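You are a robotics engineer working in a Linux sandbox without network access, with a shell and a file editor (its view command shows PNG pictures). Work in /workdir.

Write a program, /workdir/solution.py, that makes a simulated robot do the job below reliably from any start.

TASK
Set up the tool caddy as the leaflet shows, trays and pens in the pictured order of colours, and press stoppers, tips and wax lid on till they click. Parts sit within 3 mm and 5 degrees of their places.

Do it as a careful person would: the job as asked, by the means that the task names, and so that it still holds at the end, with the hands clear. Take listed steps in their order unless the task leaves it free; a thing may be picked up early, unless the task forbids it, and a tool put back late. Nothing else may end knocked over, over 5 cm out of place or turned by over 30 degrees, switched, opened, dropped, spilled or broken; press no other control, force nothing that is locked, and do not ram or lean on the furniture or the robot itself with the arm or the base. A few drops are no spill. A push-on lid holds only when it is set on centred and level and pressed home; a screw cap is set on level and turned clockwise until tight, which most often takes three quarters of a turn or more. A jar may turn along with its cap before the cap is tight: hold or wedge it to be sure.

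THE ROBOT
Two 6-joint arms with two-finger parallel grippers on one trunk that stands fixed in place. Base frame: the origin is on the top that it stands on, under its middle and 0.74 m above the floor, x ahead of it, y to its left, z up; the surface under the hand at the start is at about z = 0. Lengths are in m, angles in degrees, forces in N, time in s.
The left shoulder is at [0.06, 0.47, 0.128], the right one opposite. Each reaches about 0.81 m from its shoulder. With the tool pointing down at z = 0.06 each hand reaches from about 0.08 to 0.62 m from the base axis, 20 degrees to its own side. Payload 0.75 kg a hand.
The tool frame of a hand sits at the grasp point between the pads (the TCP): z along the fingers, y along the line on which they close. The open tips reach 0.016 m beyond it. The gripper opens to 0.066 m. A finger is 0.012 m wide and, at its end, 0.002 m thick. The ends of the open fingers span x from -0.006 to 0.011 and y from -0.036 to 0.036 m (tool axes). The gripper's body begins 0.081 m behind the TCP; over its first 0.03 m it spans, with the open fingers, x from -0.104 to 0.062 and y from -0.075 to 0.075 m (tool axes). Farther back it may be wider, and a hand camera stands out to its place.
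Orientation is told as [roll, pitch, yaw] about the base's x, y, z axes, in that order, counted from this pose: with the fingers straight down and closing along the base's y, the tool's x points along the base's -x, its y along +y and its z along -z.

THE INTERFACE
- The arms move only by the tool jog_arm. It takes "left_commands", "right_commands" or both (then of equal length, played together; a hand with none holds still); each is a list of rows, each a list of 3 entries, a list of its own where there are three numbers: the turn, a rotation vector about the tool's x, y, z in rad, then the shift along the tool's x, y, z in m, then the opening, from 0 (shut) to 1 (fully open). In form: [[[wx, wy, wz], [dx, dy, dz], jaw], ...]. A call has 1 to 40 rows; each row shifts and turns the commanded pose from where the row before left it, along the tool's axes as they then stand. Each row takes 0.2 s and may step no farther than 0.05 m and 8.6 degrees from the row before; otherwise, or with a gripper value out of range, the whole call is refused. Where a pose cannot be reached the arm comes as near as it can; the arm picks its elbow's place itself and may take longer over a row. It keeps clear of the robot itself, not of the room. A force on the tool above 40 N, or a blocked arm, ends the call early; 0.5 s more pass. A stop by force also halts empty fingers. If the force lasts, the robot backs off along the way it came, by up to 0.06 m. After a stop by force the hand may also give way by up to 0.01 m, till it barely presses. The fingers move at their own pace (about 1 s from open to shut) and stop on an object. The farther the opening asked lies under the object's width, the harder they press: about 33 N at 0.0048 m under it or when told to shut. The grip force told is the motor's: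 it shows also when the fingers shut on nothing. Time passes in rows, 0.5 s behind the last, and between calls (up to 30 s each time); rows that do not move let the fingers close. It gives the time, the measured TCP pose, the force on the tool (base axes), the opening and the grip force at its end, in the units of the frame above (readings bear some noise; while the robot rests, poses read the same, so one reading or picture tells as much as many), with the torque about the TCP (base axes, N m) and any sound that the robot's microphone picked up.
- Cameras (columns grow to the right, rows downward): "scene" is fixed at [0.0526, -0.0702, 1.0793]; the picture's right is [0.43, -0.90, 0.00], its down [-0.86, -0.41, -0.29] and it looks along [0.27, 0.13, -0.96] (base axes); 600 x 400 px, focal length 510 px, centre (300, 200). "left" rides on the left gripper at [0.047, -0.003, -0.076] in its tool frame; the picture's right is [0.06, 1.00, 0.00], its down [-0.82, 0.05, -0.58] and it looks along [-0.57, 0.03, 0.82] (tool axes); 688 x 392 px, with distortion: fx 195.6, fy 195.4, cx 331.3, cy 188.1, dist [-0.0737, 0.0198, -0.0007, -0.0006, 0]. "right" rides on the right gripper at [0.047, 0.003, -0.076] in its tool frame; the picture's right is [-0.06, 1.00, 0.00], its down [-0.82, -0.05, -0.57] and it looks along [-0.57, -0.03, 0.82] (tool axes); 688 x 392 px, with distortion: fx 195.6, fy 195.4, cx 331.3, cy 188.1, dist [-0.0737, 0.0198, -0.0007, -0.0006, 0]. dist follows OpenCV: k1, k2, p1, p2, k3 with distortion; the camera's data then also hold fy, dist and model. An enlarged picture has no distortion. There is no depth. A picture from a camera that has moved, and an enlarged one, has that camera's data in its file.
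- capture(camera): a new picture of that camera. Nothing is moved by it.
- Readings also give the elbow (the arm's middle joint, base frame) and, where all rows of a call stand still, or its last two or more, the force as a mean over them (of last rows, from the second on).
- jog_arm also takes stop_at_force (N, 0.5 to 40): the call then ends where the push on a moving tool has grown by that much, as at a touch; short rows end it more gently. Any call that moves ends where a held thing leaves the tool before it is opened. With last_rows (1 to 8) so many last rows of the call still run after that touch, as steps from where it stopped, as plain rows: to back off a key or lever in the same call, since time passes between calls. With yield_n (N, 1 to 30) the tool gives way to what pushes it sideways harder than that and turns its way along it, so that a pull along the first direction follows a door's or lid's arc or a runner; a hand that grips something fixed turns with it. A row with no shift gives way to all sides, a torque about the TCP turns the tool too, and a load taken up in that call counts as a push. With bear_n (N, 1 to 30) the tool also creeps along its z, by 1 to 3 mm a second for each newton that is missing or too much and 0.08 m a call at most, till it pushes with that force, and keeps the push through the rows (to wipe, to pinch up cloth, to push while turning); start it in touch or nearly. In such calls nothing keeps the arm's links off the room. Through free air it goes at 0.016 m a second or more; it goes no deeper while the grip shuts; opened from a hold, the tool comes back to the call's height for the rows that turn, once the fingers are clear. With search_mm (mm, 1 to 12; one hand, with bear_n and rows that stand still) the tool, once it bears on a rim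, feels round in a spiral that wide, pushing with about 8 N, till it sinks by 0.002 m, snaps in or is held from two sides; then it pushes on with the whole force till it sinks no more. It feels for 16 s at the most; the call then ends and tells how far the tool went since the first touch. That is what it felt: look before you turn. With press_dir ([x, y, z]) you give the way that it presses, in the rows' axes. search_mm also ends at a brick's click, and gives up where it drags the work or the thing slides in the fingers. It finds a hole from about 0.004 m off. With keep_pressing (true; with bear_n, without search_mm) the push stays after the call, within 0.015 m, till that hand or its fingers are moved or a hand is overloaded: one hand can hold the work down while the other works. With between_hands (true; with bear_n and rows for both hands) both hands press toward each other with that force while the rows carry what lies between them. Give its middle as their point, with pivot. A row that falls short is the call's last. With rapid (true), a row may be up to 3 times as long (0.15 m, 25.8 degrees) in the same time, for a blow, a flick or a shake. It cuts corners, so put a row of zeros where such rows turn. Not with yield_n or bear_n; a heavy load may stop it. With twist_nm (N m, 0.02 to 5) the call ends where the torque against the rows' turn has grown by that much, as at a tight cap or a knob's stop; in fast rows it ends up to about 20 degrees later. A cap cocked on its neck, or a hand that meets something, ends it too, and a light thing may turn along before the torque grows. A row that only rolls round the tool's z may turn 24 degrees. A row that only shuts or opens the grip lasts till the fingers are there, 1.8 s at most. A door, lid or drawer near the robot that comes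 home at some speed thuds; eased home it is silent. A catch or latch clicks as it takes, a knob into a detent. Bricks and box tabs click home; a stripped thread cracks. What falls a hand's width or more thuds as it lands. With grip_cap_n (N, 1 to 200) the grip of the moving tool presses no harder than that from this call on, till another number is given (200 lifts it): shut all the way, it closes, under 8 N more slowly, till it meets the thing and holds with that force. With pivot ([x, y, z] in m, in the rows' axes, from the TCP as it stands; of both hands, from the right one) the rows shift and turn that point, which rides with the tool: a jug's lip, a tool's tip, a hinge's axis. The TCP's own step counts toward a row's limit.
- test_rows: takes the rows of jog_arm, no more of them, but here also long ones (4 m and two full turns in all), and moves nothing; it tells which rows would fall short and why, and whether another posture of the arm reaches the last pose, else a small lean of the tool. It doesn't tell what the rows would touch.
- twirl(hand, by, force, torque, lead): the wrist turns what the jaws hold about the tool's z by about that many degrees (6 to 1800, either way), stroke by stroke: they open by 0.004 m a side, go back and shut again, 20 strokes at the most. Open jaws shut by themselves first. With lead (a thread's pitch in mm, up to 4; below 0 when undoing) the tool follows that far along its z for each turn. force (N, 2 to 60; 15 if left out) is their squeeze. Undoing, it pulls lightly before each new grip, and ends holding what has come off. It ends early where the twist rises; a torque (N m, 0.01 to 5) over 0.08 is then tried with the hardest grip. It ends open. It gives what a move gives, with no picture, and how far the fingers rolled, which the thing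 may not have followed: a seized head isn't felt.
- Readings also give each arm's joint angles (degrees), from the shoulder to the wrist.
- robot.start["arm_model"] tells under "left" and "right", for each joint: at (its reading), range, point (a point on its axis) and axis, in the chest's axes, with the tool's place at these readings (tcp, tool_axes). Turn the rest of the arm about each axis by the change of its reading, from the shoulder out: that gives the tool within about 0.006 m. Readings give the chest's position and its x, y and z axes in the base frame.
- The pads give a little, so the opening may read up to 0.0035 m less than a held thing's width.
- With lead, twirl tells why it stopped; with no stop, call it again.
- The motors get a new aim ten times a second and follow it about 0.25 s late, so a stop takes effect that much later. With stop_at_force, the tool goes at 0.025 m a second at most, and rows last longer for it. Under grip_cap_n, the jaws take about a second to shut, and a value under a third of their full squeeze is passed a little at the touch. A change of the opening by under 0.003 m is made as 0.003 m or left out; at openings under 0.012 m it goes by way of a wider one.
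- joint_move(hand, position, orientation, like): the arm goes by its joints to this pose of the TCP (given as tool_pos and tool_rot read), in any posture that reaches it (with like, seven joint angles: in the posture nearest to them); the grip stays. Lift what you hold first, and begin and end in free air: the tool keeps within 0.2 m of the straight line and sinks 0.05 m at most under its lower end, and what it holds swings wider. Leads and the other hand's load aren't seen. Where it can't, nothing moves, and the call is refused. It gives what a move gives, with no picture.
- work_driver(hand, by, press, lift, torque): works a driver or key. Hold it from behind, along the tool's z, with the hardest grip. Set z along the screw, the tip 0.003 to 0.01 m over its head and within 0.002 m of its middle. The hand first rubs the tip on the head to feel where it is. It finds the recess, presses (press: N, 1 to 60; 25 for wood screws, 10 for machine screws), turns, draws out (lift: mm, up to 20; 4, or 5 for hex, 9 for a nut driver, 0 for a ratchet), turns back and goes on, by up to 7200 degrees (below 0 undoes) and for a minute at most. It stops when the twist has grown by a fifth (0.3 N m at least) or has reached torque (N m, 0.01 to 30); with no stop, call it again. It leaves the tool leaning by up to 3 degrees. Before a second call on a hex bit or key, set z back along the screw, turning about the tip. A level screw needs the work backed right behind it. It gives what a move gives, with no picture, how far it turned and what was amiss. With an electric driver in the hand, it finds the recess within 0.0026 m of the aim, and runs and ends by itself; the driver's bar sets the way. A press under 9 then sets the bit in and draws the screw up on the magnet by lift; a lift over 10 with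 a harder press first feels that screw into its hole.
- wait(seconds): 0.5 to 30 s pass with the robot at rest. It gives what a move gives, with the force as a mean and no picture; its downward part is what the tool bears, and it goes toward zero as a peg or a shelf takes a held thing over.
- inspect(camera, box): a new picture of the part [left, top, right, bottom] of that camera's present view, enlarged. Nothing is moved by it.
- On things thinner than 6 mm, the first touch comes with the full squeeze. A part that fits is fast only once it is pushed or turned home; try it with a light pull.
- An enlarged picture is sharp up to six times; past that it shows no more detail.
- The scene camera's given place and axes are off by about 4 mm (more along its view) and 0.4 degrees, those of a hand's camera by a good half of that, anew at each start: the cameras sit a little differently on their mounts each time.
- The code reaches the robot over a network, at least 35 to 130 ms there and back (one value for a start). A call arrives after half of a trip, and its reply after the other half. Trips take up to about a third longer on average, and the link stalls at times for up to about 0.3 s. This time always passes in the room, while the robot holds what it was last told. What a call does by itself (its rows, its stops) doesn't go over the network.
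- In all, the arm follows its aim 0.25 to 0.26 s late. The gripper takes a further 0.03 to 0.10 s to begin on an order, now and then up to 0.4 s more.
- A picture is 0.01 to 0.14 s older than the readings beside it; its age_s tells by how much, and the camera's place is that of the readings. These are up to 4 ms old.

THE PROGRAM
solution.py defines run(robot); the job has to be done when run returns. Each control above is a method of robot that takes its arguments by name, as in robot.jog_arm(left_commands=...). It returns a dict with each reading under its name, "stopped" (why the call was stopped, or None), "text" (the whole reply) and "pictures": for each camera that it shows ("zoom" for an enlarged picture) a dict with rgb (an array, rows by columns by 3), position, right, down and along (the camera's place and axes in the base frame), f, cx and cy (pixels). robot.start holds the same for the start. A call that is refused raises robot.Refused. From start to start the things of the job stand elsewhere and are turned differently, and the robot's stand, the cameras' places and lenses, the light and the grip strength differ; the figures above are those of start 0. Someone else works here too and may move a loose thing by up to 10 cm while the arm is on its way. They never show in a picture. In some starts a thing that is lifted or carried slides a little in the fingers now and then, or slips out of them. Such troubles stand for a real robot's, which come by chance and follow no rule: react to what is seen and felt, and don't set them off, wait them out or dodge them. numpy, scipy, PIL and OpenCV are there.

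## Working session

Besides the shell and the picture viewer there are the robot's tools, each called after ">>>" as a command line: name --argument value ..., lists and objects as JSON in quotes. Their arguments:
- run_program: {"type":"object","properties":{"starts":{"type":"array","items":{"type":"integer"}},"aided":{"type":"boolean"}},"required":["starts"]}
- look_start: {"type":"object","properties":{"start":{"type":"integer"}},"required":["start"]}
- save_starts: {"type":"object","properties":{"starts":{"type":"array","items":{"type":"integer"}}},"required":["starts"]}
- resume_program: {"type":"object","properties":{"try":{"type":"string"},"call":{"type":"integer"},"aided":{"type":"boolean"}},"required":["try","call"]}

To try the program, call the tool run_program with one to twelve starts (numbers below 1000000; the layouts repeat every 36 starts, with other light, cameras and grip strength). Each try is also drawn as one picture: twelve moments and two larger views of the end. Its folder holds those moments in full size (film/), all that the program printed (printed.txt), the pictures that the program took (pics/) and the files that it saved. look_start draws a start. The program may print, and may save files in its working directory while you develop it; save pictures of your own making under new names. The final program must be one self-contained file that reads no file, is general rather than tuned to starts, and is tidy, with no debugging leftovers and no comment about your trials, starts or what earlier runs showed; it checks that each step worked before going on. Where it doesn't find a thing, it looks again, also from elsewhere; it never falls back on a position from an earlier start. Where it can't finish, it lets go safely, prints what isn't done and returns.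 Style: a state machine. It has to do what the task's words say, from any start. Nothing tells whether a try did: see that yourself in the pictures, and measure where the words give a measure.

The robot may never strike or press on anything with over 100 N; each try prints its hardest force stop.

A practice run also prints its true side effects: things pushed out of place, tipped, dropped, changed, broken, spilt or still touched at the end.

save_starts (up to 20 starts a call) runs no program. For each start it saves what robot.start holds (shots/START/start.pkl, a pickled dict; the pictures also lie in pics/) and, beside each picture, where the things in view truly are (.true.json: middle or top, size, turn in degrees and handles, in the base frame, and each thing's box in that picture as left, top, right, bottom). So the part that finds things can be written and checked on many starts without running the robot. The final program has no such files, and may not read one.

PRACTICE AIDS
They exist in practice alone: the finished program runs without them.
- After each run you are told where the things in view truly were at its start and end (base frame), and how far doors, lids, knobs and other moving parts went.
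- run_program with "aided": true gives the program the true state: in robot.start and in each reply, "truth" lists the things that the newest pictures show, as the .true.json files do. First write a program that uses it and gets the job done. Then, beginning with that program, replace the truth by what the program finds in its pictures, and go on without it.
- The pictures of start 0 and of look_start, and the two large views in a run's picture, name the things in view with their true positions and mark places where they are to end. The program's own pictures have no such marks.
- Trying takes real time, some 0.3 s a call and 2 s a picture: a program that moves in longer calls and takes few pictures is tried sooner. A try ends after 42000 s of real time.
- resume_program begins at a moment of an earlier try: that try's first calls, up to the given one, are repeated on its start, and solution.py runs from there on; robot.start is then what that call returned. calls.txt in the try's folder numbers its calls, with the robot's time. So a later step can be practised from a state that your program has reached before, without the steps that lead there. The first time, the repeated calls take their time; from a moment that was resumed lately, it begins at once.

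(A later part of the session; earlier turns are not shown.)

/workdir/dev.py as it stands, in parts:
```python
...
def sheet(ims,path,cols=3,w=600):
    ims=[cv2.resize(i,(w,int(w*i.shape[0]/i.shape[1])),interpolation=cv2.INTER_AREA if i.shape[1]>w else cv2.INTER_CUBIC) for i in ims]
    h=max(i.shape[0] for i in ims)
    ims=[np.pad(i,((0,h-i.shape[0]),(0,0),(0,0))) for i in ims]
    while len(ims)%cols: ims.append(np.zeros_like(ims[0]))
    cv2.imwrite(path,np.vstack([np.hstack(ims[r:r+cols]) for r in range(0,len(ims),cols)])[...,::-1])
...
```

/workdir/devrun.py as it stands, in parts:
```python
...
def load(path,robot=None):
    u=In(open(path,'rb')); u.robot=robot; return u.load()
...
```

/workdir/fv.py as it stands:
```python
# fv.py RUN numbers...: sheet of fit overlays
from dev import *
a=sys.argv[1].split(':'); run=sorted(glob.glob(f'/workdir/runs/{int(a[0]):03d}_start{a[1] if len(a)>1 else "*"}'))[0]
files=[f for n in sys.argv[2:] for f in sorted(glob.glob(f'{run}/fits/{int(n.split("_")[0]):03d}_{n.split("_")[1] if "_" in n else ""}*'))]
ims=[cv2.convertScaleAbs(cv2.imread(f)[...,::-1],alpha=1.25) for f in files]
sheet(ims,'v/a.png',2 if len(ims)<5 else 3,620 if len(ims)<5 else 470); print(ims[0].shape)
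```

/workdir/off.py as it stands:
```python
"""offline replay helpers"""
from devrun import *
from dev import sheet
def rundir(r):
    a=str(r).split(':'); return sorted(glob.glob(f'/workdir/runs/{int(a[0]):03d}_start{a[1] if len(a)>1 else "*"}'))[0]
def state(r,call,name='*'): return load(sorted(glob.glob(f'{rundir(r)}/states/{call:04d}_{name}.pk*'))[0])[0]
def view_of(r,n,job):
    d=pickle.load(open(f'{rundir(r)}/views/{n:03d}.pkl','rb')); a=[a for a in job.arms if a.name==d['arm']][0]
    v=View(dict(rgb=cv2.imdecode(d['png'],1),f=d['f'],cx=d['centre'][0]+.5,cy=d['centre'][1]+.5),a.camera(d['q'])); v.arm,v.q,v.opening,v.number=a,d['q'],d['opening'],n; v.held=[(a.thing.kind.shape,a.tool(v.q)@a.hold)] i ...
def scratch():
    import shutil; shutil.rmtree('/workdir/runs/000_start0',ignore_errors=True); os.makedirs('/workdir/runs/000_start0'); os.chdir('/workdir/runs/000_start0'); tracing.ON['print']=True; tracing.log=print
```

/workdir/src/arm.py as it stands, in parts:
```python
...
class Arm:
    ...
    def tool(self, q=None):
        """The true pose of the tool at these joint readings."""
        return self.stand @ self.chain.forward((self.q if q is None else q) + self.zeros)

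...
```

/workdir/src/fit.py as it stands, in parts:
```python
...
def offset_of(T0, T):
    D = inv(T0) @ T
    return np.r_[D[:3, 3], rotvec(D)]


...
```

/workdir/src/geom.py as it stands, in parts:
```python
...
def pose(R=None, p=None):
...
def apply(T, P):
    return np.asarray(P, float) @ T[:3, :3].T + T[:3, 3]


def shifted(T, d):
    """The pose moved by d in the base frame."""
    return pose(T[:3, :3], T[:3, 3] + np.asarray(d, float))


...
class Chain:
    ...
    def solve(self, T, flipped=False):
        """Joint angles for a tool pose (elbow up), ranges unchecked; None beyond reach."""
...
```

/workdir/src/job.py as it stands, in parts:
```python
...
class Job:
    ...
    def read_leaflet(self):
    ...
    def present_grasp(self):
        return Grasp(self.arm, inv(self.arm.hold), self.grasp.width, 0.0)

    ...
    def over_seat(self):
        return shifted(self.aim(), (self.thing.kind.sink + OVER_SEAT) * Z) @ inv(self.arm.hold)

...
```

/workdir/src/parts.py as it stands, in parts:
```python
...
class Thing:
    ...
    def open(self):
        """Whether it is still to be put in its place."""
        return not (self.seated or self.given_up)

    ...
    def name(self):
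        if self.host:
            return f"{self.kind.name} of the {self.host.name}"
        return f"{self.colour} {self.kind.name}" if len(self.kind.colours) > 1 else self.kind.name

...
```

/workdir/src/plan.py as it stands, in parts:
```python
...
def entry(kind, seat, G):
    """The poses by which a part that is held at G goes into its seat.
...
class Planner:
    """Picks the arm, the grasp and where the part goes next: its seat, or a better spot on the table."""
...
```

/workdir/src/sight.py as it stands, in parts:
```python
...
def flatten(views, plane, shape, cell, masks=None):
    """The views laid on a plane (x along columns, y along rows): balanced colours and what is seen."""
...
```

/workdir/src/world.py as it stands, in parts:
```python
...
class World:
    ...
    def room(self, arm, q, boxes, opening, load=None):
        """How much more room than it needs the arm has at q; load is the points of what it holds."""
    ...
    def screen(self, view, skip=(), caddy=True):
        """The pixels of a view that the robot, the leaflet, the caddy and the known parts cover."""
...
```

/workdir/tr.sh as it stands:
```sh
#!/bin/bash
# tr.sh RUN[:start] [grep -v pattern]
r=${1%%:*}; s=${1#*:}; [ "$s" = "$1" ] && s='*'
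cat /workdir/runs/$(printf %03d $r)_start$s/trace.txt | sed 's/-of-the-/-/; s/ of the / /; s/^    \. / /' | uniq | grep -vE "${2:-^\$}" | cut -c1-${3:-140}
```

```bash
cd /workdir && cat src/fit.py
```

```text
from geom import *

# ------------------------------------------------------ pictures and models

class View:
    """An undistorted picture with its pinhole camera (pose: camera to base)."""

    def __init__(self, picture, camera_pose=None):
        self.rgb = np.ascontiguousarray(picture["rgb"])
        self.height, self.width = self.rgb.shape[:2]
        self.f = float(picture["f"])
        self.centre = np.array([picture["cx"], picture["cy"]], float) - 0.5
        self.pose = camera_of(picture) if camera_pose is None else camera_pose
        self.cache = {}

    def project(self, P):
        C = apply(inv(self.pose), P)
        return self.f * C[..., :2] / np.maximum(C[..., 2:], 1e-4) + self.centre

    def rays(self, uv):
        d = (np.asarray(uv, float) - self.centre) / self.f
        return np.concatenate([d, np.ones(d.shape[:-1] + (1,))], -1) @ self.pose[:3, :3].T

    def on_level(self, uv, z):
        """Where the rays through these pixels meet the level plane at height z."""
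        d, eye = self.rays(uv), self.pose[:3, 3]
        return eye + d * ((z - eye[2]) / np.minimum(d[..., 2:], -1e-6))

    def inside(self, uv, border=0):
        return ((uv[..., 0] >= border) & (uv[..., 0] <= self.width - 1 - border)
                & (uv[..., 1] >= border) & (uv[..., 1] <= self.height - 1 - border))

    def pixels_per_m(self, point):
        return self.f / max(0.02, apply(inv(self.pose), point)[2])

    def smooth(self, sigma):
        """Blurred brightness and two colour differences."""
        if sigma not in self.cache:
            mix = np.array([[0.33, 0.34, 0.33], [0.7, -0.7, 0], [0.4, 0.4, -0.8]], np.float32)
            image = cv2.transform(self.rgb.astype(np.float32), mix)
            self.cache[sigma] = cv2.GaussianBlur(image, (0, 0), sigma)
        return self.cache[sigma]


def camera_of(picture):
    u, _, vt = np.linalg.svd(np.array([picture["right"], picture["down"], picture["along"]]).T)
    return pose(u @ vt, picture["position"])


def sample(image, uv):
    uv = np.asarray(uv, np.float32)
    flat = uv.reshape(-1, 2)
    rows = -(-len(flat) // 1024)
    grid = np.zeros((rows * 1024, 2), np.float32)
    grid[:len(flat)] = flat
    out = cv2.remap(image, grid.reshape(rows, 1024, 2), None, cv2.INTER_LINEAR,
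                    borderMode=cv2.BORDER_REPLICATE)
    return out.reshape((-1,) + image.shape[2:])[:len(flat)].reshape(uv.shape[:-1] + image.shape[2:])


class Shape:
    """A body as its edges (with both face normals) and its triangles."""

    def __init__(self):
        self.edges = np.zeros((0, 4, 3))
        self.weight = np.zeros(0)
        self.outline_only = np.zeros(0, bool)
        self.triangles = np.zeros((0, 3, 3))

    def loft(self, rings, weights=None, sides=1.0, curved=False, ends=(-Z, Z), caps=(True, True)):
        """Adds the surface through rings that run anticlockwise, seen from the last one."""
        rings = np.asarray(rings, float)
        after = np.roll(rings, -1, 1)
        normals = np.cross(after[1:] - rings[:-1], rings[1:] - after[:-1])
        normals /= np.linalg.norm(normals, axis=2, keepdims=True) + 1e-15
        count = rings.shape[1]
        faces = np.concatenate([np.broadcast_to(ends[0], (1, count, 3)), normals,
                                np.broadcast_to(ends[1], (1, count, 3))])
        weights = np.ones(len(rings)) if weights is None else np.asarray(weights, float)
        sides = np.broadcast_to(sides, (len(rings) - 1, count))
        around = np.stack([rings, after, faces[:-1], faces[1:]], 2).reshape(-1, 4, 3)
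        upward = np.stack([rings[:-1], rings[1:], normals, np.roll(normals, 1, 1)], 2).reshape(-1, 4, 3)
        weight = np.r_[np.repeat(weights, count), sides.ravel()]
        outline = np.r_[np.repeat(weights < 0, count), np.full(len(upward), curved) | (sides.ravel() < 0)]
        keep = weight != 0
        self.edges = np.concatenate([self.edges, np.concatenate([around, upward])[keep]])
        self.weight = np.r_[self.weight, np.abs(weight[keep])]
        self.outline_only = np.r_[self.outline_only, outline[keep]]
        coarse = rings[:, ::3] if curved else rings
        after = np.roll(coarse, -1, 1)
        parts = [self.triangles,
                 np.stack([coarse[:-1], after[:-1], after[1:]], 2).reshape(-1, 3, 3),
                 np.stack([coarse[:-1], after[1:], coarse[1:]], 2).reshape(-1, 3, 3)]
        for ring, capped in zip(coarse[[0, -1]], caps):
            if capped:
                parts.append(np.stack([np.broadcast_to(ring[0], ring[2:].shape), ring[1:-1], ring[2:]], 1))
        self.triangles = np.concatenate(parts)
        return self

    def prism(self, outline, low, high, **options):
        return self.loft([level(outline, low), level(outline, high)], **options)

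    def hollow(self, outline, low, high, **options):
        """Adds a pocket that is open at the top."""
        return self.loft([level(outline, low)[::-1], level(outline, high)[::-1]],
                         ends=(Z, Z), caps=(False, False), **options)

    def turned(self, profile, **options):
        """Adds a body of revolution from (radius, height) pairs."""
        return self.loft([level(circle(r), z) for r, z in profile], curved=True, **options)

    @property
    def vertices(self):
        return self.triangles.reshape(-1, 3)

    def points(self, eye, spacing):
        """Points on the edges that face the eye: edge numbers and places along them."""
        a, b, n1, n2 = self.edges.transpose(1, 0, 2)
        sight = eye - (a + b) / 2
        sight /= np.linalg.norm(sight, axis=1, keepdims=True)
        front1, front2 = (n1 * sight).sum(1) > 0, (n2 * sight).sum(1) > 0
        concave = (np.cross(n1, n2) * (b - a)).sum(1) > 1e-9
        seen = np.where(self.outline_only, (front1 ^ front2) & ~concave,
                        np.where(concave, front1 & front2, front1 | front2))
        length = np.linalg.norm(np.cross(b - a, sight), axis=1) * seen
        ends = np.cumsum(length)
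        marks = np.arange(spacing / 2, ends[-1], spacing)
        index = np.searchsorted(ends, marks)
        return index, 1 - (ends[index] - marks) / length[index]

    def at(self, index, share):
        a, b = self.edges[index, 0], self.edges[index, 1]
        return a + share[:, None] * (b - a), (b - a) / np.linalg.norm(b - a, axis=1, keepdims=True)

    def hides(self, P, eye, clear=0.0006):
        """Which of the points (in this shape's frame) the shape hides from the eye."""
        a, b, c = (self.triangles - eye).transpose(1, 0, 2)
        sides = np.stack([np.cross(a, b), np.cross(b, c), np.cross(c, a)])
        volume = (sides[0] * c).sum(1)
        sides = (sides * np.sign(volume)[:, None]).astype(np.float32)
        d = P - eye
        reach = np.linalg.norm(d, axis=1)
        s0, s1, s2 = (d / reach[:, None]).astype(np.float32) @ sides.transpose(0, 2, 1)
        hit = (s0 > 0) & (s1 > 0) & (s2 > 0)
        return (hit & (np.abs(volume) < (s0 + s1 + s2) * (reach[:, None] - clear))).any(1)


def level(outline, z):
    outline = np.asarray(outline, float)
    return np.c_[outline, np.full(len(outline), z)]


def circle(radius, centre=(0, 0), count=48):
    a = np.arange(count) * 2 * math.pi / count
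    return np.c_[np.cos(a), np.sin(a)] * radius + centre


def rectangle(x0, x1, y0, y1):
    return np.array([[x0, y0], [x1, y0], [x1, y1], [x0, y1]], float)


def mirrored(half):
    """A whole outline from its right half, given from front to back."""
    half = np.asarray(half, float)
    return np.vstack([half, half[::-1] * [-1, 1]])


# ------------------------------------------------------------ edge fitting

def cover(view, bodies, grow=0):
    """Mask of the pixels that convex bodies (arrays of corners in the base frame) cover."""
    mask = np.zeros((view.height, view.width), np.uint8)
    for corners in bodies:
        ahead = apply(inv(view.pose), corners)[:, 2] > 0.004
        if ahead.sum() >= 3:
            uv = np.clip(view.project(corners[ahead]), -8000, 8000)
            cv2.fillConvexPoly(mask, cv2.convexHull(np.round(uv).astype(np.int32)), 1)
    return cv2.dilate(mask, np.ones((2 * grow + 1,) * 2, np.uint8)) if grow else mask


class Trace:
    """The visible edge points of posed shapes in one view, and the picture's edges near them."""

    def __init__(self, view, T, group, blockers=(), mask=None, count=320):
        self.view = view
        bodies = [(shape, T @ place) for shape, place in group] + list(blockers)
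        eye = view.pose[:3, 3]
        middle = view.on_level([view.width / 2, view.height / 2], T[2, 3])
        size = max(np.ptp(shape.vertices, axis=0).max() for shape, _ in group)
        near = T[:3, 3] if size < 0.15 or np.linalg.norm(middle - T[:3, 3]) > 0.2 else middle
        self.scale = view.pixels_per_m(near)
        spacing = max(3.0 / self.scale, min(size, view.width / self.scale) / 90)
        found = []
        for number, (shape, place) in enumerate(group):
            index, share = shape.points(apply(inv(T @ place), eye), spacing)
            P, D = shape.at(index, share)
            found.append(np.c_[apply(place, P), D @ place[:3, :3].T, shape.weight[index],
                               np.full(len(P), number), index, share])
        rows = np.vstack(found)
        world = apply(T, rows[:, :3])
        uv = view.project(world)
        keep = view.inside(uv, 3) & (apply(inv(view.pose), world)[:, 2] > 0.02)
        if mask is not None:
            keep &= sample(mask, uv) == 0
        rows = rows[keep]
        rows = rows[np.unique(np.linspace(0, len(rows) - 1, min(len(rows), 2 * count)).astype(int))]
        for shape, place in bodies:
            if len(rows):
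                back = inv(place)
                rows = rows[~shape.hides(apply(back @ T, rows[:, :3]), apply(back, eye))]
        self.P, self.D, self.weight, self.source = rows[:, :3], rows[:, 3:6], rows[:, 6], rows[:, 7:]

    def __len__(self):
        return len(self.P)

    def lines(self, T):
        """Picture positions and unit normals of the points at this pose."""
        uv = self.view.project(apply(T, self.P))
        along = self.view.project(apply(T, self.P + 1e-4 * self.D)) - uv
        along /= np.linalg.norm(along, axis=1, keepdims=True) + 1e-12
        return uv, along[:, ::-1] * [1, -1]

    def search(self, T, radius, most=4):
        """Finds the strongest edges of the picture across each point, within radius pixels."""
        self.uv, self.normal = self.lines(T)
        step = 0.5 if radius <= 8 else 1.0 if radius <= 20 else 2.0
        steps = np.arange(-radius - 2 * step, radius + 2.5 * step, step)
        across = self.uv[:, None] + steps[:, None] * self.normal[:, None]
        along = self.normal[:, None, ::-1] * [1, -1] * (1 + step)
        image = self.view.smooth(0.4 + 0.8 * step)
        profile = sum(sample(image, across + k * along) for k in (-1, 0, 1)) / 3
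        slope = np.linalg.norm(profile[:, 2:] - profile[:, :-2], axis=2) / (2 * step)
        before, here, behind = slope[:, :-2], slope[:, 1:-1], slope[:, 2:]
        contrast = here * (0.6 + 0.8 * step) / (25 + profile[:, 2:-2, 0])
        contrast = np.where((here >= before) & (here > behind), contrast, 0)
        best = np.argsort(-contrast, axis=1)[:, :most]
        pick = lambda a: np.take_along_axis(a, best, 1)
        bend = np.minimum(pick(before) - 2 * pick(here) + pick(behind), -1e-6)
        self.offset = steps[2:-2][best] + step * np.clip((pick(before) - pick(behind)) / (2 * bend), -1, 1)
        self.strength = pick(contrast) ** 2 / (pick(contrast) ** 2 + 0.02 ** 2)

    def match(self, T, sigma):
        """Distance to the likeliest edges, the weight of each point, and the Jacobian."""
        M = inv(self.view.pose) @ T
        C = apply(M, self.P)
        uv = self.view.f * C[:, :2] / C[:, 2:] + self.view.centre
        miss = self.offset - ((uv - self.uv) * self.normal).sum(1, keepdims=True)
        likely = self.strength * np.exp(-0.5 * (miss / sigma) ** 2)
        total = likely.sum(1) + 1e-9
        pull = np.c_[self.normal, -(self.normal * C[:, :2]).sum(1) / C[:, 2]] * (self.view.f / C[:, 2:])
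        pull = pull @ M[:3, :3]
        return ((likely * miss).sum(1) / total, self.weight * total / (total + 0.3),
                np.c_[pull, np.cross(self.P, pull)])

    def best_shift(self, T, radius):
        """The shift in the picture, within radius pixels, that puts most points on edges."""
        step = max(1.0, radius / 12)
        image = self.view.smooth(round(0.4 + 0.6 * step, 1))
        light = (0.6 + 0.6 * step) / (25 + image[..., :1])
        gx = cv2.Sobel(image, -1, 1, 0, ksize=1) * light / 2
        gy = cv2.Sobel(image, -1, 0, 1, ksize=1) * light / 2
        tensor = np.stack([(gx * gx).sum(2), (gx * gy).sum(2), (gy * gy).sum(2)], 2)
        few = slice(None, None, 1 + len(self) // 160)
        uv, n = (a[few] for a in self.lines(T))
        span = np.arange(-radius, radius + step / 2, step)
        shifts = np.stack(np.meshgrid(span, span), -1).reshape(-1, 2)
        t = sample(tensor, uv + shifts[:, None])
        across = t[..., 0] * n[:, 0] ** 2 + 2 * t[..., 1] * n[:, 0] * n[:, 1] + t[..., 2] * n[:, 1] ** 2
        power = np.maximum(across - 3 * (t[..., 0] + t[..., 2] - across), 0)
        score = (power / (power + 0.035 ** 2)) @ self.weight[few]
        return shifts[np.argmax(score * (1 - 0.12 * (shifts ** 2).sum(1) / radius ** 2))]


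def nudged(T, step):
    return T @ pose(rot(step[3:]), step[:3])


def offset_of(T0, T):
    D = inv(T0) @ T
    return np.r_[D[:3, 3], rotvec(D)]


class Fit:
    """A fitted pose, the share of edge points that the picture bears out, and its information."""

    def __init__(self, T, score=0.0, information=None, traces=()):
        self.T, self.score, self.traces = T, score, traces
        self.information = np.zeros((6, 6)) if information is None else information


def fit_pose(views, group, T0, prior, reach, blockers=(), masks=None, slide=0.0):
    """Fits rigidly joined shapes to the edges in the views.

    prior is the 6 x 6 information about the pose (shift, then turn, in its own axes),
    reach how far (m) an edge may lie from its guess, slide how far the whole may.
    """
    masks = masks or [None] * len(views)
    T = T0

    def trace():
        found = [Trace(v, T, group, blockers, m) for v, m in zip(views, masks)]
        return [t for t in found if len(t) >= 12]

    traces = trace()
    if traces and slide:
        first = traces[0]
        shift = first.best_shift(T, max(4.0, slide * first.scale))
        uv, normal = first.lines(T)
        first.search(T, 2)
        J = first.match(T, 1.0)[2]
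        H = J.T @ J / len(J) * 4 + prior + np.diag([0, 0, 0, 1e5, 1e5, 1e5])
        T = nudged(T, np.linalg.solve(H, J.T @ (normal @ shift) / len(J) * 4))
        traces = trace()
    H = np.zeros((6, 6))
    for stage, share in enumerate((1.0, 0.45, 0.0)):
        if stage == 2:
            traces = trace()
        if not traces:
            return Fit(T0)
        radii = [float(np.clip(reach * share * t.scale, 3.0, 40.0)) for t in traces]
        for t, radius in zip(traces, radii):
            t.search(T, radius)
        for narrowing in (0.55, 0.55, 0.45, 0.45, 0.35, 0.3, 0.25, 0.25):
            H, g = np.zeros((6, 6)), np.zeros(6)
            for t, radius in zip(traces, radii):
                sigma = max(0.8, radius * narrowing)
                miss, weight, J = t.match(T, sigma)
                weight = weight * min(1.0, 40 / len(t)) / (0.5 * sigma) ** 2
                H += (J.T * weight) @ J
                g += J.T @ (weight * miss)
            T = nudged(T, np.linalg.solve(H + prior, g - prior @ offset_of(T0, T)))
    weights = [t.match(T, 1.0)[1].sum() * 1.3 / t.weight.sum() for t in traces]
    return Fit(T, float(np.average(weights, weights=[len(t) for t in traces])), H, traces)


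def freed(information, roll):
    """The information about a pose that may also have rolled by so many degrees about its own z."""
    return np.linalg.inv(np.linalg.inv(information) + np.diag([0, 0, 0, 0, 0, (roll * RAD) ** 2]))


def spread(shift, turn, frame=np.eye(4)):
    """Information for a pose of which a frame is known to these shifts (m) and turns (degrees) in its own axes."""
    into = np.kron(np.eye(2), frame[:3, :3].T)
    into[:3, 3:] = frame[:3, :3].T @ np.cross(np.eye(3), frame[:3, 3]).T
    return into.T @ np.diag(1 / np.r_[np.broadcast_to(shift, 3), np.broadcast_to(turn, 3) * RAD] ** 2) @ into
```

```bash
cd /workdir && cat > t26.py <<'E'
from off import *
ims=[]
for r in ('30:3','30:4','30:5','30:6','30:13','30:29'):
    f=sorted(glob.glob(rundir(r)+'/states/*read_leaflet.pkl'))[0]
    job=load(f)[0]; w=job.world; views=job.views
    cell=0.003
    plane=pose(None,[w.leaflet[0,3]+0.1,w.middle-0.7,0])
    image,seen=flatten(views,plane,(int(1.4/cell),int(0.25/cell)),cell,[w.screen(v) for v in views])
    im=(np.clip(image*150,0,255)*seen[...,None]).astype('u1').transpose(1,0,2)[::-1,::-1].copy()
    cv2.putText(im,f'{r} {w.leaflet[0,3]:.3f}',(4,16),0,0.45,(255,255,0),1)
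    ims.append(im)
sheet(ims,'v/a.png',2,700)
E
python3 t26.py
```

```text
(no output)
```

View /workdir/v/a.png

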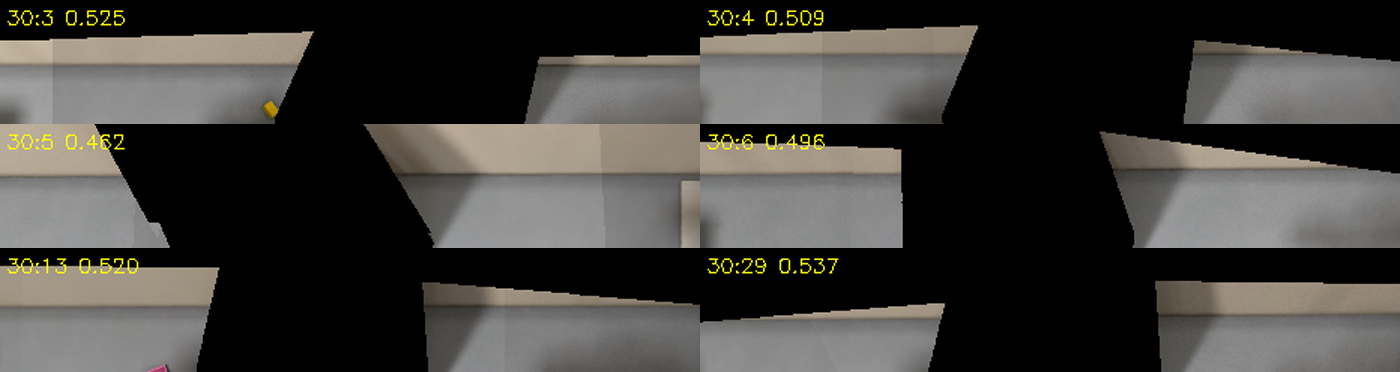

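```bash
cd /workdir && python3 fv.py 30:6 127 128 129 130; ./tr.sh 30:6 "settle|>> heard" | sed -n '/locate lid/,$p' | head -60; python3 - <<'E'
import json,glob
ys=[]
for s in range(36):
    for f in glob.glob(f'/workdir/shots/{s}/pics/*scene*.true.json'):
        d=json.load(open(f)); d=d if isinstance(d,list) else d.get('things',d)
        for t in d:
            if 'caddy' in str(t.get('name',t)): ys.append((s,[round(x,2) for x in (t.get('middle') or t.get('top'))[:2]]))
print(ys)
E
```

```text
(389, 688, 3)
[387 t=638 cpu=64] locate lid wax pot
 examine lid wax pot 124 2.18/0.92 1.92/0.92
 fit 124_examine-lid-wax-pot 0.92 [0.3 -2.5 2.2][0.1 -0.5 16.4]
[390 t=645 cpu=64] plan 
 plan right True 35.00 [0.5 0.0 -0.9] [0.5 -0.0 -0.9]
[390 t=645 cpu=65] pick 
 fit 125_lying-lid-wax-pot 0.87 [1.0 1.0 -0.1][0.0 0.5 2.5]
 width 33.80 28.60
 fit 126_held-lid-wax-pot 0.94 [-0.3 0.3 -0.2][1.0 -0.1 0.1]
[401 t=662 cpu=65] carry 
[402 t=665 cpu=65] align 
 fit 127_held-lid-wax-pot 0.96 [0.0 0.0 0.1][0.0 -0.0 0.0]
 fit 128_caddy 0.91 [0.5 0.9 -1.0][0.0 -0.4 -0.2]
 fit 129_caddy 0.88 [-0.1 0.0 0.9][0.4 0.5 0.1]
 fit 129_host-wax-pot 0.00 [0.0 0.0 0.0][0.0 0.0 0.0]
    SETBACK lid wax pot the wax pot isn't as it should be at host_in:234 < align:189 call 405
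[405 t=665 cpu=65] recover 
[405 t=665 cpu=66] replan 
 fit 130_held-lid-wax-pot 0.95 [0.0 -0.0 0.0][0.0 -0.0 -0.0]
[406 t=665 cpu=66] carry 
[407 t=667 cpu=66] align 
 fit 131_held-lid-wax-pot 0.95 [0.0 0.0 0.0][0.0 -0.0 0.0]
 fit 132_caddy 0.89 [0.0 -0.3 -1.2][-0.5 -0.5 -0.0]
 fit 133_caddy 0.86 [-0.1 0.0 0.8][0.1 0.4 0.1]
 fit 133_host-wax-pot 0.00 [0.0 0.0 0.0][0.0 0.0 0.0]
    SETBACK lid wax pot the wax pot isn't as it should be at host_in:234 < align:189 call 410
[410 t=667 cpu=66] recover 
[410 t=667 cpu=66] replan 
 fit 134_held-lid-wax-pot 0.96 [0.0 0.0 0.0][0.0 -0.1 0.0]
[411 t=667 cpu=66] carry 
[412 t=668 cpu=66] align 
 fit 135_held-lid-wax-pot 0.95 [0.0 0.0 -0.0][0.1 -0.1 0.0]
 fit 136_caddy 0.90 [0.3 0.3 -0.6][-0.1 -0.4 -0.2]
 fit 137_caddy 0.87 [-0.1 -0.0 0.7][0.1 0.4 0.1]
 fit 137_host-wax-pot 0.00 [0.0 0.0 0.0][0.0 0.0 0.0]
    SETBACK lid wax pot the wax pot isn't as it should be at host_in:234 < align:189 call 415
[415 t=668 cpu=66] recover 
[415 t=668 cpu=66] replan 
 fit 138_held-lid-wax-pot 0.94 [0.0 0.0 0.0][0.0 -0.0 0.0]
[416 t=668 cpu=66] carry 
[417 t=670 cpu=66] align 
 fit 139_held-lid-wax-pot 0.95 [-0.0 -0.0 -0.0][-0.0 -0.1 0.0]
 fit 140_caddy 0.90 [-0.0 -0.1 -0.7][-0.2 -0.4 -0.0]
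 fit 141_caddy 0.88 [-0.0 0.0 0.8][0.3 0.4 0.1]
 fit 141_host-wax-pot 0.00 [0.0 0.0 0.0][0.0 0.0 0.0]
    SETBACK lid wax pot the wax pot isn't as it should be at host_in:234 < align:189 call 420
[420 t=670 cpu=66] recover 
[420 t=670 cpu=66] replan 
 fit 142_held-lid-wax-pot 0.95 [0.0 0.0 0.0][0.0 0.0 0.0]
[421 t=670 cpu=66] carry 
[422 t=672 cpu=66] align 
 fit 143_held-lid-wax-pot 0.95 [-0.0 -0.0 -0.0][-0.0 0.0 0.0]
 fit 144_caddy 0.90 [0.1 0.2 -0.6][-0.2 -0.5 -0.1]
 fit 145_caddy 0.87 [-0.1 0.0 0.7][0.2 0.5 0.1]
 fit 145_host-wax-pot 0.00 [0.0 0.0 0.0][0.0 0.0 0.0]
    SETBACK lid wax pot the wax pot isn't as it should be at host_in:234 < align:189 call 425
[425 t=672 cpu=67] recover 
[425 t=672 cpu=67] replan 
 fit 146_held-lid-wax-pot 0.95 [0.0 0.0 0.0][0.0 0.0 0.0]
[426 t=672 cpu=67] carry Traceback (most recent call last):
  File "<stdin>", line 7, in <module>
TypeError: 'NoneType' object is not subscriptable
```

View /workdir/v/a.png

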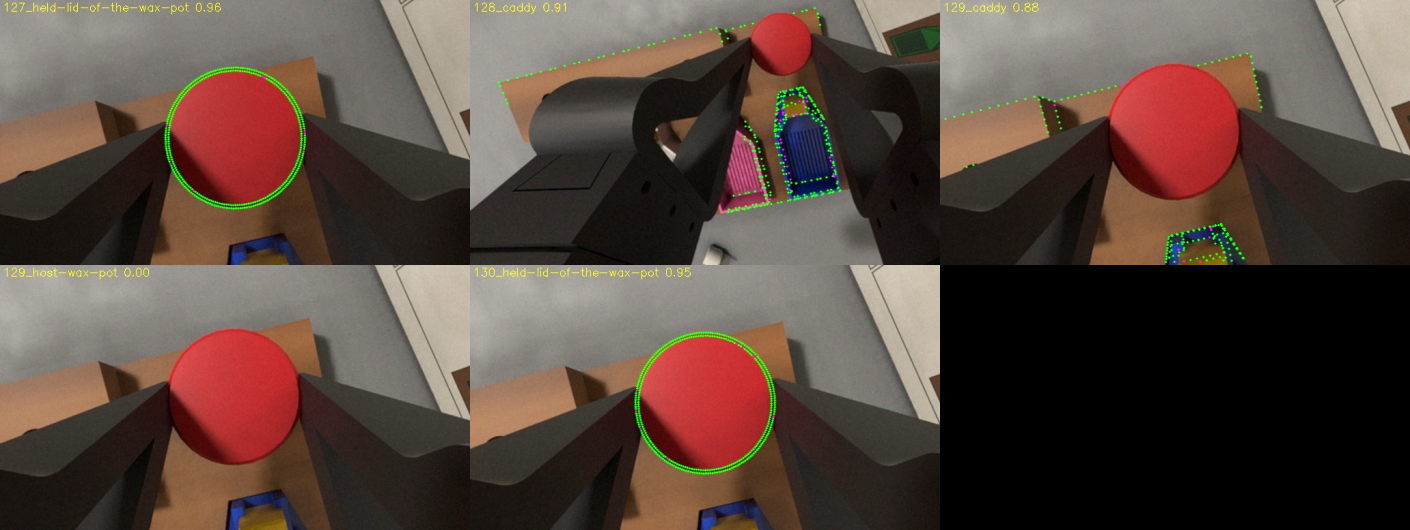

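```bash
cd /workdir && cat > t27.py <<'E'
from off import *
for run in sorted(glob.glob('runs/030_start*')):
    fs=sorted(glob.glob(run+'/states/*.pkl'),key=os.path.getmtime)
    for a,f in zip(fs,fs[1:]):
        if f.endswith('replan.pkl') and a.endswith('align.pkl'):
            job=load(f)[0]; th=job.thing; P=Planner(job.world,th); g=job.present_grasp(); T=job.aim(); arm=g.arm
            poses,rise=entry(th.kind,T,g.G),th.kind.sink+0.03
            def rooms(ps,spare):
                out=[]
                for p in ps:
                    q=arm.solve(p@g.G); out.append(None if q is None else round(job.world.room(arm,q,P.later[arm],g.width+spare)*1000,1))
                return out
            d=offset_of(job.grasp.G@pose(None,FINGER_END),g.G@pose(None,FINGER_END))
            print(run[-8:],f[-15:-11],th.name[:22],'turn',round(gap(arm.tool(),job.over_seat())[1]/RAD,1),'leave',rooms([shifted(T,Z*h) for h in (0,rise/2,rise)],LET_GO),'enter',rooms([shifted(poses[0],0.01*Z)]+poses,0),'end dz',round((apply(T@g.G,FINGER_END)-apply(T@job.grasp.G,FINGER_END))[2]*1000,1))
E
python3 t27.py; python3 - <<'E'
import json,glob
f=glob.glob('/workdir/shots/0/pics/*scene*.true.json')[0]
print(open(f).read()[:500])
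E
```

```text
_start13 0158 pink tray turn 0.6 leave [-0.6, 15.5, 28.4] enter [22.9, 15.4, 9.4, 7.5, 3.2, -0.5] end dz -2.0
_start13 0176 pink tray turn 0.2 leave [-0.1, 15.5, 28.6] enter [22.9, 15.8, 9.8, 7.9, 3.6, -0.1] end dz -1.6
_start13 0395 wax pot turn 0.7 leave [-0.6, 11.1, 20.8] enter [18.1, 11.1, 6.1, 4.7, -0.1] end dz -1.5
_start13 0413 wax pot turn 0.3 leave [-0.3, 11.7, 21.7] enter [18.6, 11.0, 6.0, 4.6, 0.2] end dz -1.2
_start13 0577 tip of the purple pen turn 0.7 leave [2.1, 13.2, 32.0] enter [13.9, 3.9, -0.1, -1.4] end dz -0.2
_start13 0597 tip of the purple pen turn 0.5 leave [1.3, 15.1, 34.0] enter [15.9, 5.9, 1.9, -1.1] end dz -1.2
_start13 0615 tip of the purple pen turn 0.8 leave [1.5, 15.0, 33.9] enter [15.9, 5.9, 1.9, -1.1] end dz -1.3
_start13 0661 tip of the orange pen turn 0.5 leave [2.5, 14.1, 32.9] enter [14.7, 4.7, 0.7, -1.0] end dz 1.1
_start29 0114 white tray turn 0.5 leave [-0.2, 14.4, 28.0] enter [22.0, 15.8, 9.8, 7.9, 3.6, -0.2] end dz -1.6
_start29 0380 lid of the wax pot turn 0.1 leave [0.9, 13.2, 31.1] enter [13.1, 3.1, -0.9, -1.9] end dz -1.5
_start29 0487 tip of the purple pen turn 0.5 leave [2.4, 13.7, 32.4] enter [14.2, 4.2, 0.2, -1.1] end dz 0.1
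_start29 0505 tip of the purple pen turn 0.6 leave [1.5, 13.1, 32.0] enter [14.0, 4.0, -0.0, -2.0] end dz -2.0
0_start3 0372 wax pot turn 0.6 leave [-0.0, 2.4, 8.0] enter [9.7, 9.7, 7.1, 5.7, 0.3] end dz -0.5
0_start3 0416 lid of the wax pot turn 0.5 leave [-0.3, 13.9, 23.4] enter [13.9, 3.9, -0.1, -1.1] end dz -0.7
0_start3 0434 lid of the wax pot turn 0.6 leave [0.8, 14.0, 25.3] enter [13.8, 3.8, -0.2, -1.2] end dz -0.8
0_start3 0604 teal pen turn 8.2 leave [0.5, 9.3, 12.4] enter [13.0, 11.3, 10.3, 2.6] end dz 1.3
0_start3 0627 teal pen turn 0.8 leave [9.7, 24.7, None] enter [27.5, 23.3, 20.7, 11.1] end dz -1.2
0_start3 0686 tip of the purple pen turn 1.4 leave [-0.1, 15.5, 34.4] enter [16.4, 6.4, 2.4, -0.6] end dz -0.8
0_start3 0736 tip of the orange pen turn 1.8 leave [2.3, 14.2, 23.1] enter [14.8, 4.8, 0.8, -1.0] end dz 0.7
0_start3 0886 tip of the teal pen turn 5.2 leave [-0.3, 17.6, 36.6] enter [18.6, 8.6, 4.6, 1.6] end dz 1.5
0_start3 0909 tip of the teal pen turn 1.8 leave [-0.0, 17.6, 36.6] enter [18.6, 8.6, 4.6, 1.6] end dz 1.4
0_start4 0085 green tray turn 0.6 leave [-1.2, 16.8, 34.8] enter [24.6, 14.6, 8.6, 6.7, 2.5, -1.2] end dz -2.6
0_start4 0130 white tray turn 0.4 leave [-0.6, 14.8, 28.0] enter [22.2, 15.3, 9.3, 7.4, 3.2, -0.6] end dz -2.0
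0_start4 0425 lid of the wax pot turn 0.5 leave [-0.4, 16.4, 34.4] enter [16.4, 6.4, 2.4, 1.4] end dz 1.8
0_start4 0457 purple pen turn 0.6 leave [-0.2, 25.7, 51.7] enter [33.7, 23.7, 19.7, 2.8] end dz 2.6
0_start4 0596 tip of the orange pen turn 0.7 leave [2.5, 13.9, 32.7] enter [14.5, 4.5, 0.5, -1.0] end dz 0.4
0_start4 0640 tip of the teal pen turn 0.7 leave [2.4, 13.1, 31.8] enter [13.7, 3.7, -0.3, -1.1] end dz -0.4
0_start4 0658 tip of the teal pen turn 1.3 leave [1.5, 15.1, 34.1] enter [16.0, 6.0, 2.0, -1.0] end dz -1.1
0_start6 0085 green tray turn 0.1 leave [-0.5, 17.5, 35.5] enter [25.4, 15.4, 9.4, 7.5, 3.3, -0.5] end dz -1.9
0_start6 0350 wax pot turn 0.2 leave [-0.7, 12.1, 21.6] enter [19.1, 10.8, 5.8, 4.4, -0.2] end dz -1.7
{"time_s": 0.0, "things": [{"name": "tool caddy", "centre": [0.334, 0.005, 0.017], "size": [0.264, 0.166, 0.034], "yaw": -91.0, "tilt": 0, "foot_top_z": [0.0, 0.034], "box": [254, 157, 375, 279]}, {"name": "spouted tray", "centre": [0.258, 0.269, 0.009], "size": [0.045, 0.092, 0.017], "yaw": 154.0, "tilt": 0, "foot_top_z": [0.0, 0.017], "box": [182, 177, 219, 219]}, {"name": "spouted tray", "centre": [0.12, 0.113, 0.009], "size": [0.045, 0.092, 0.017], "yaw": -9.0, "tilt": 0, "foot_top_z": [0.0,
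```

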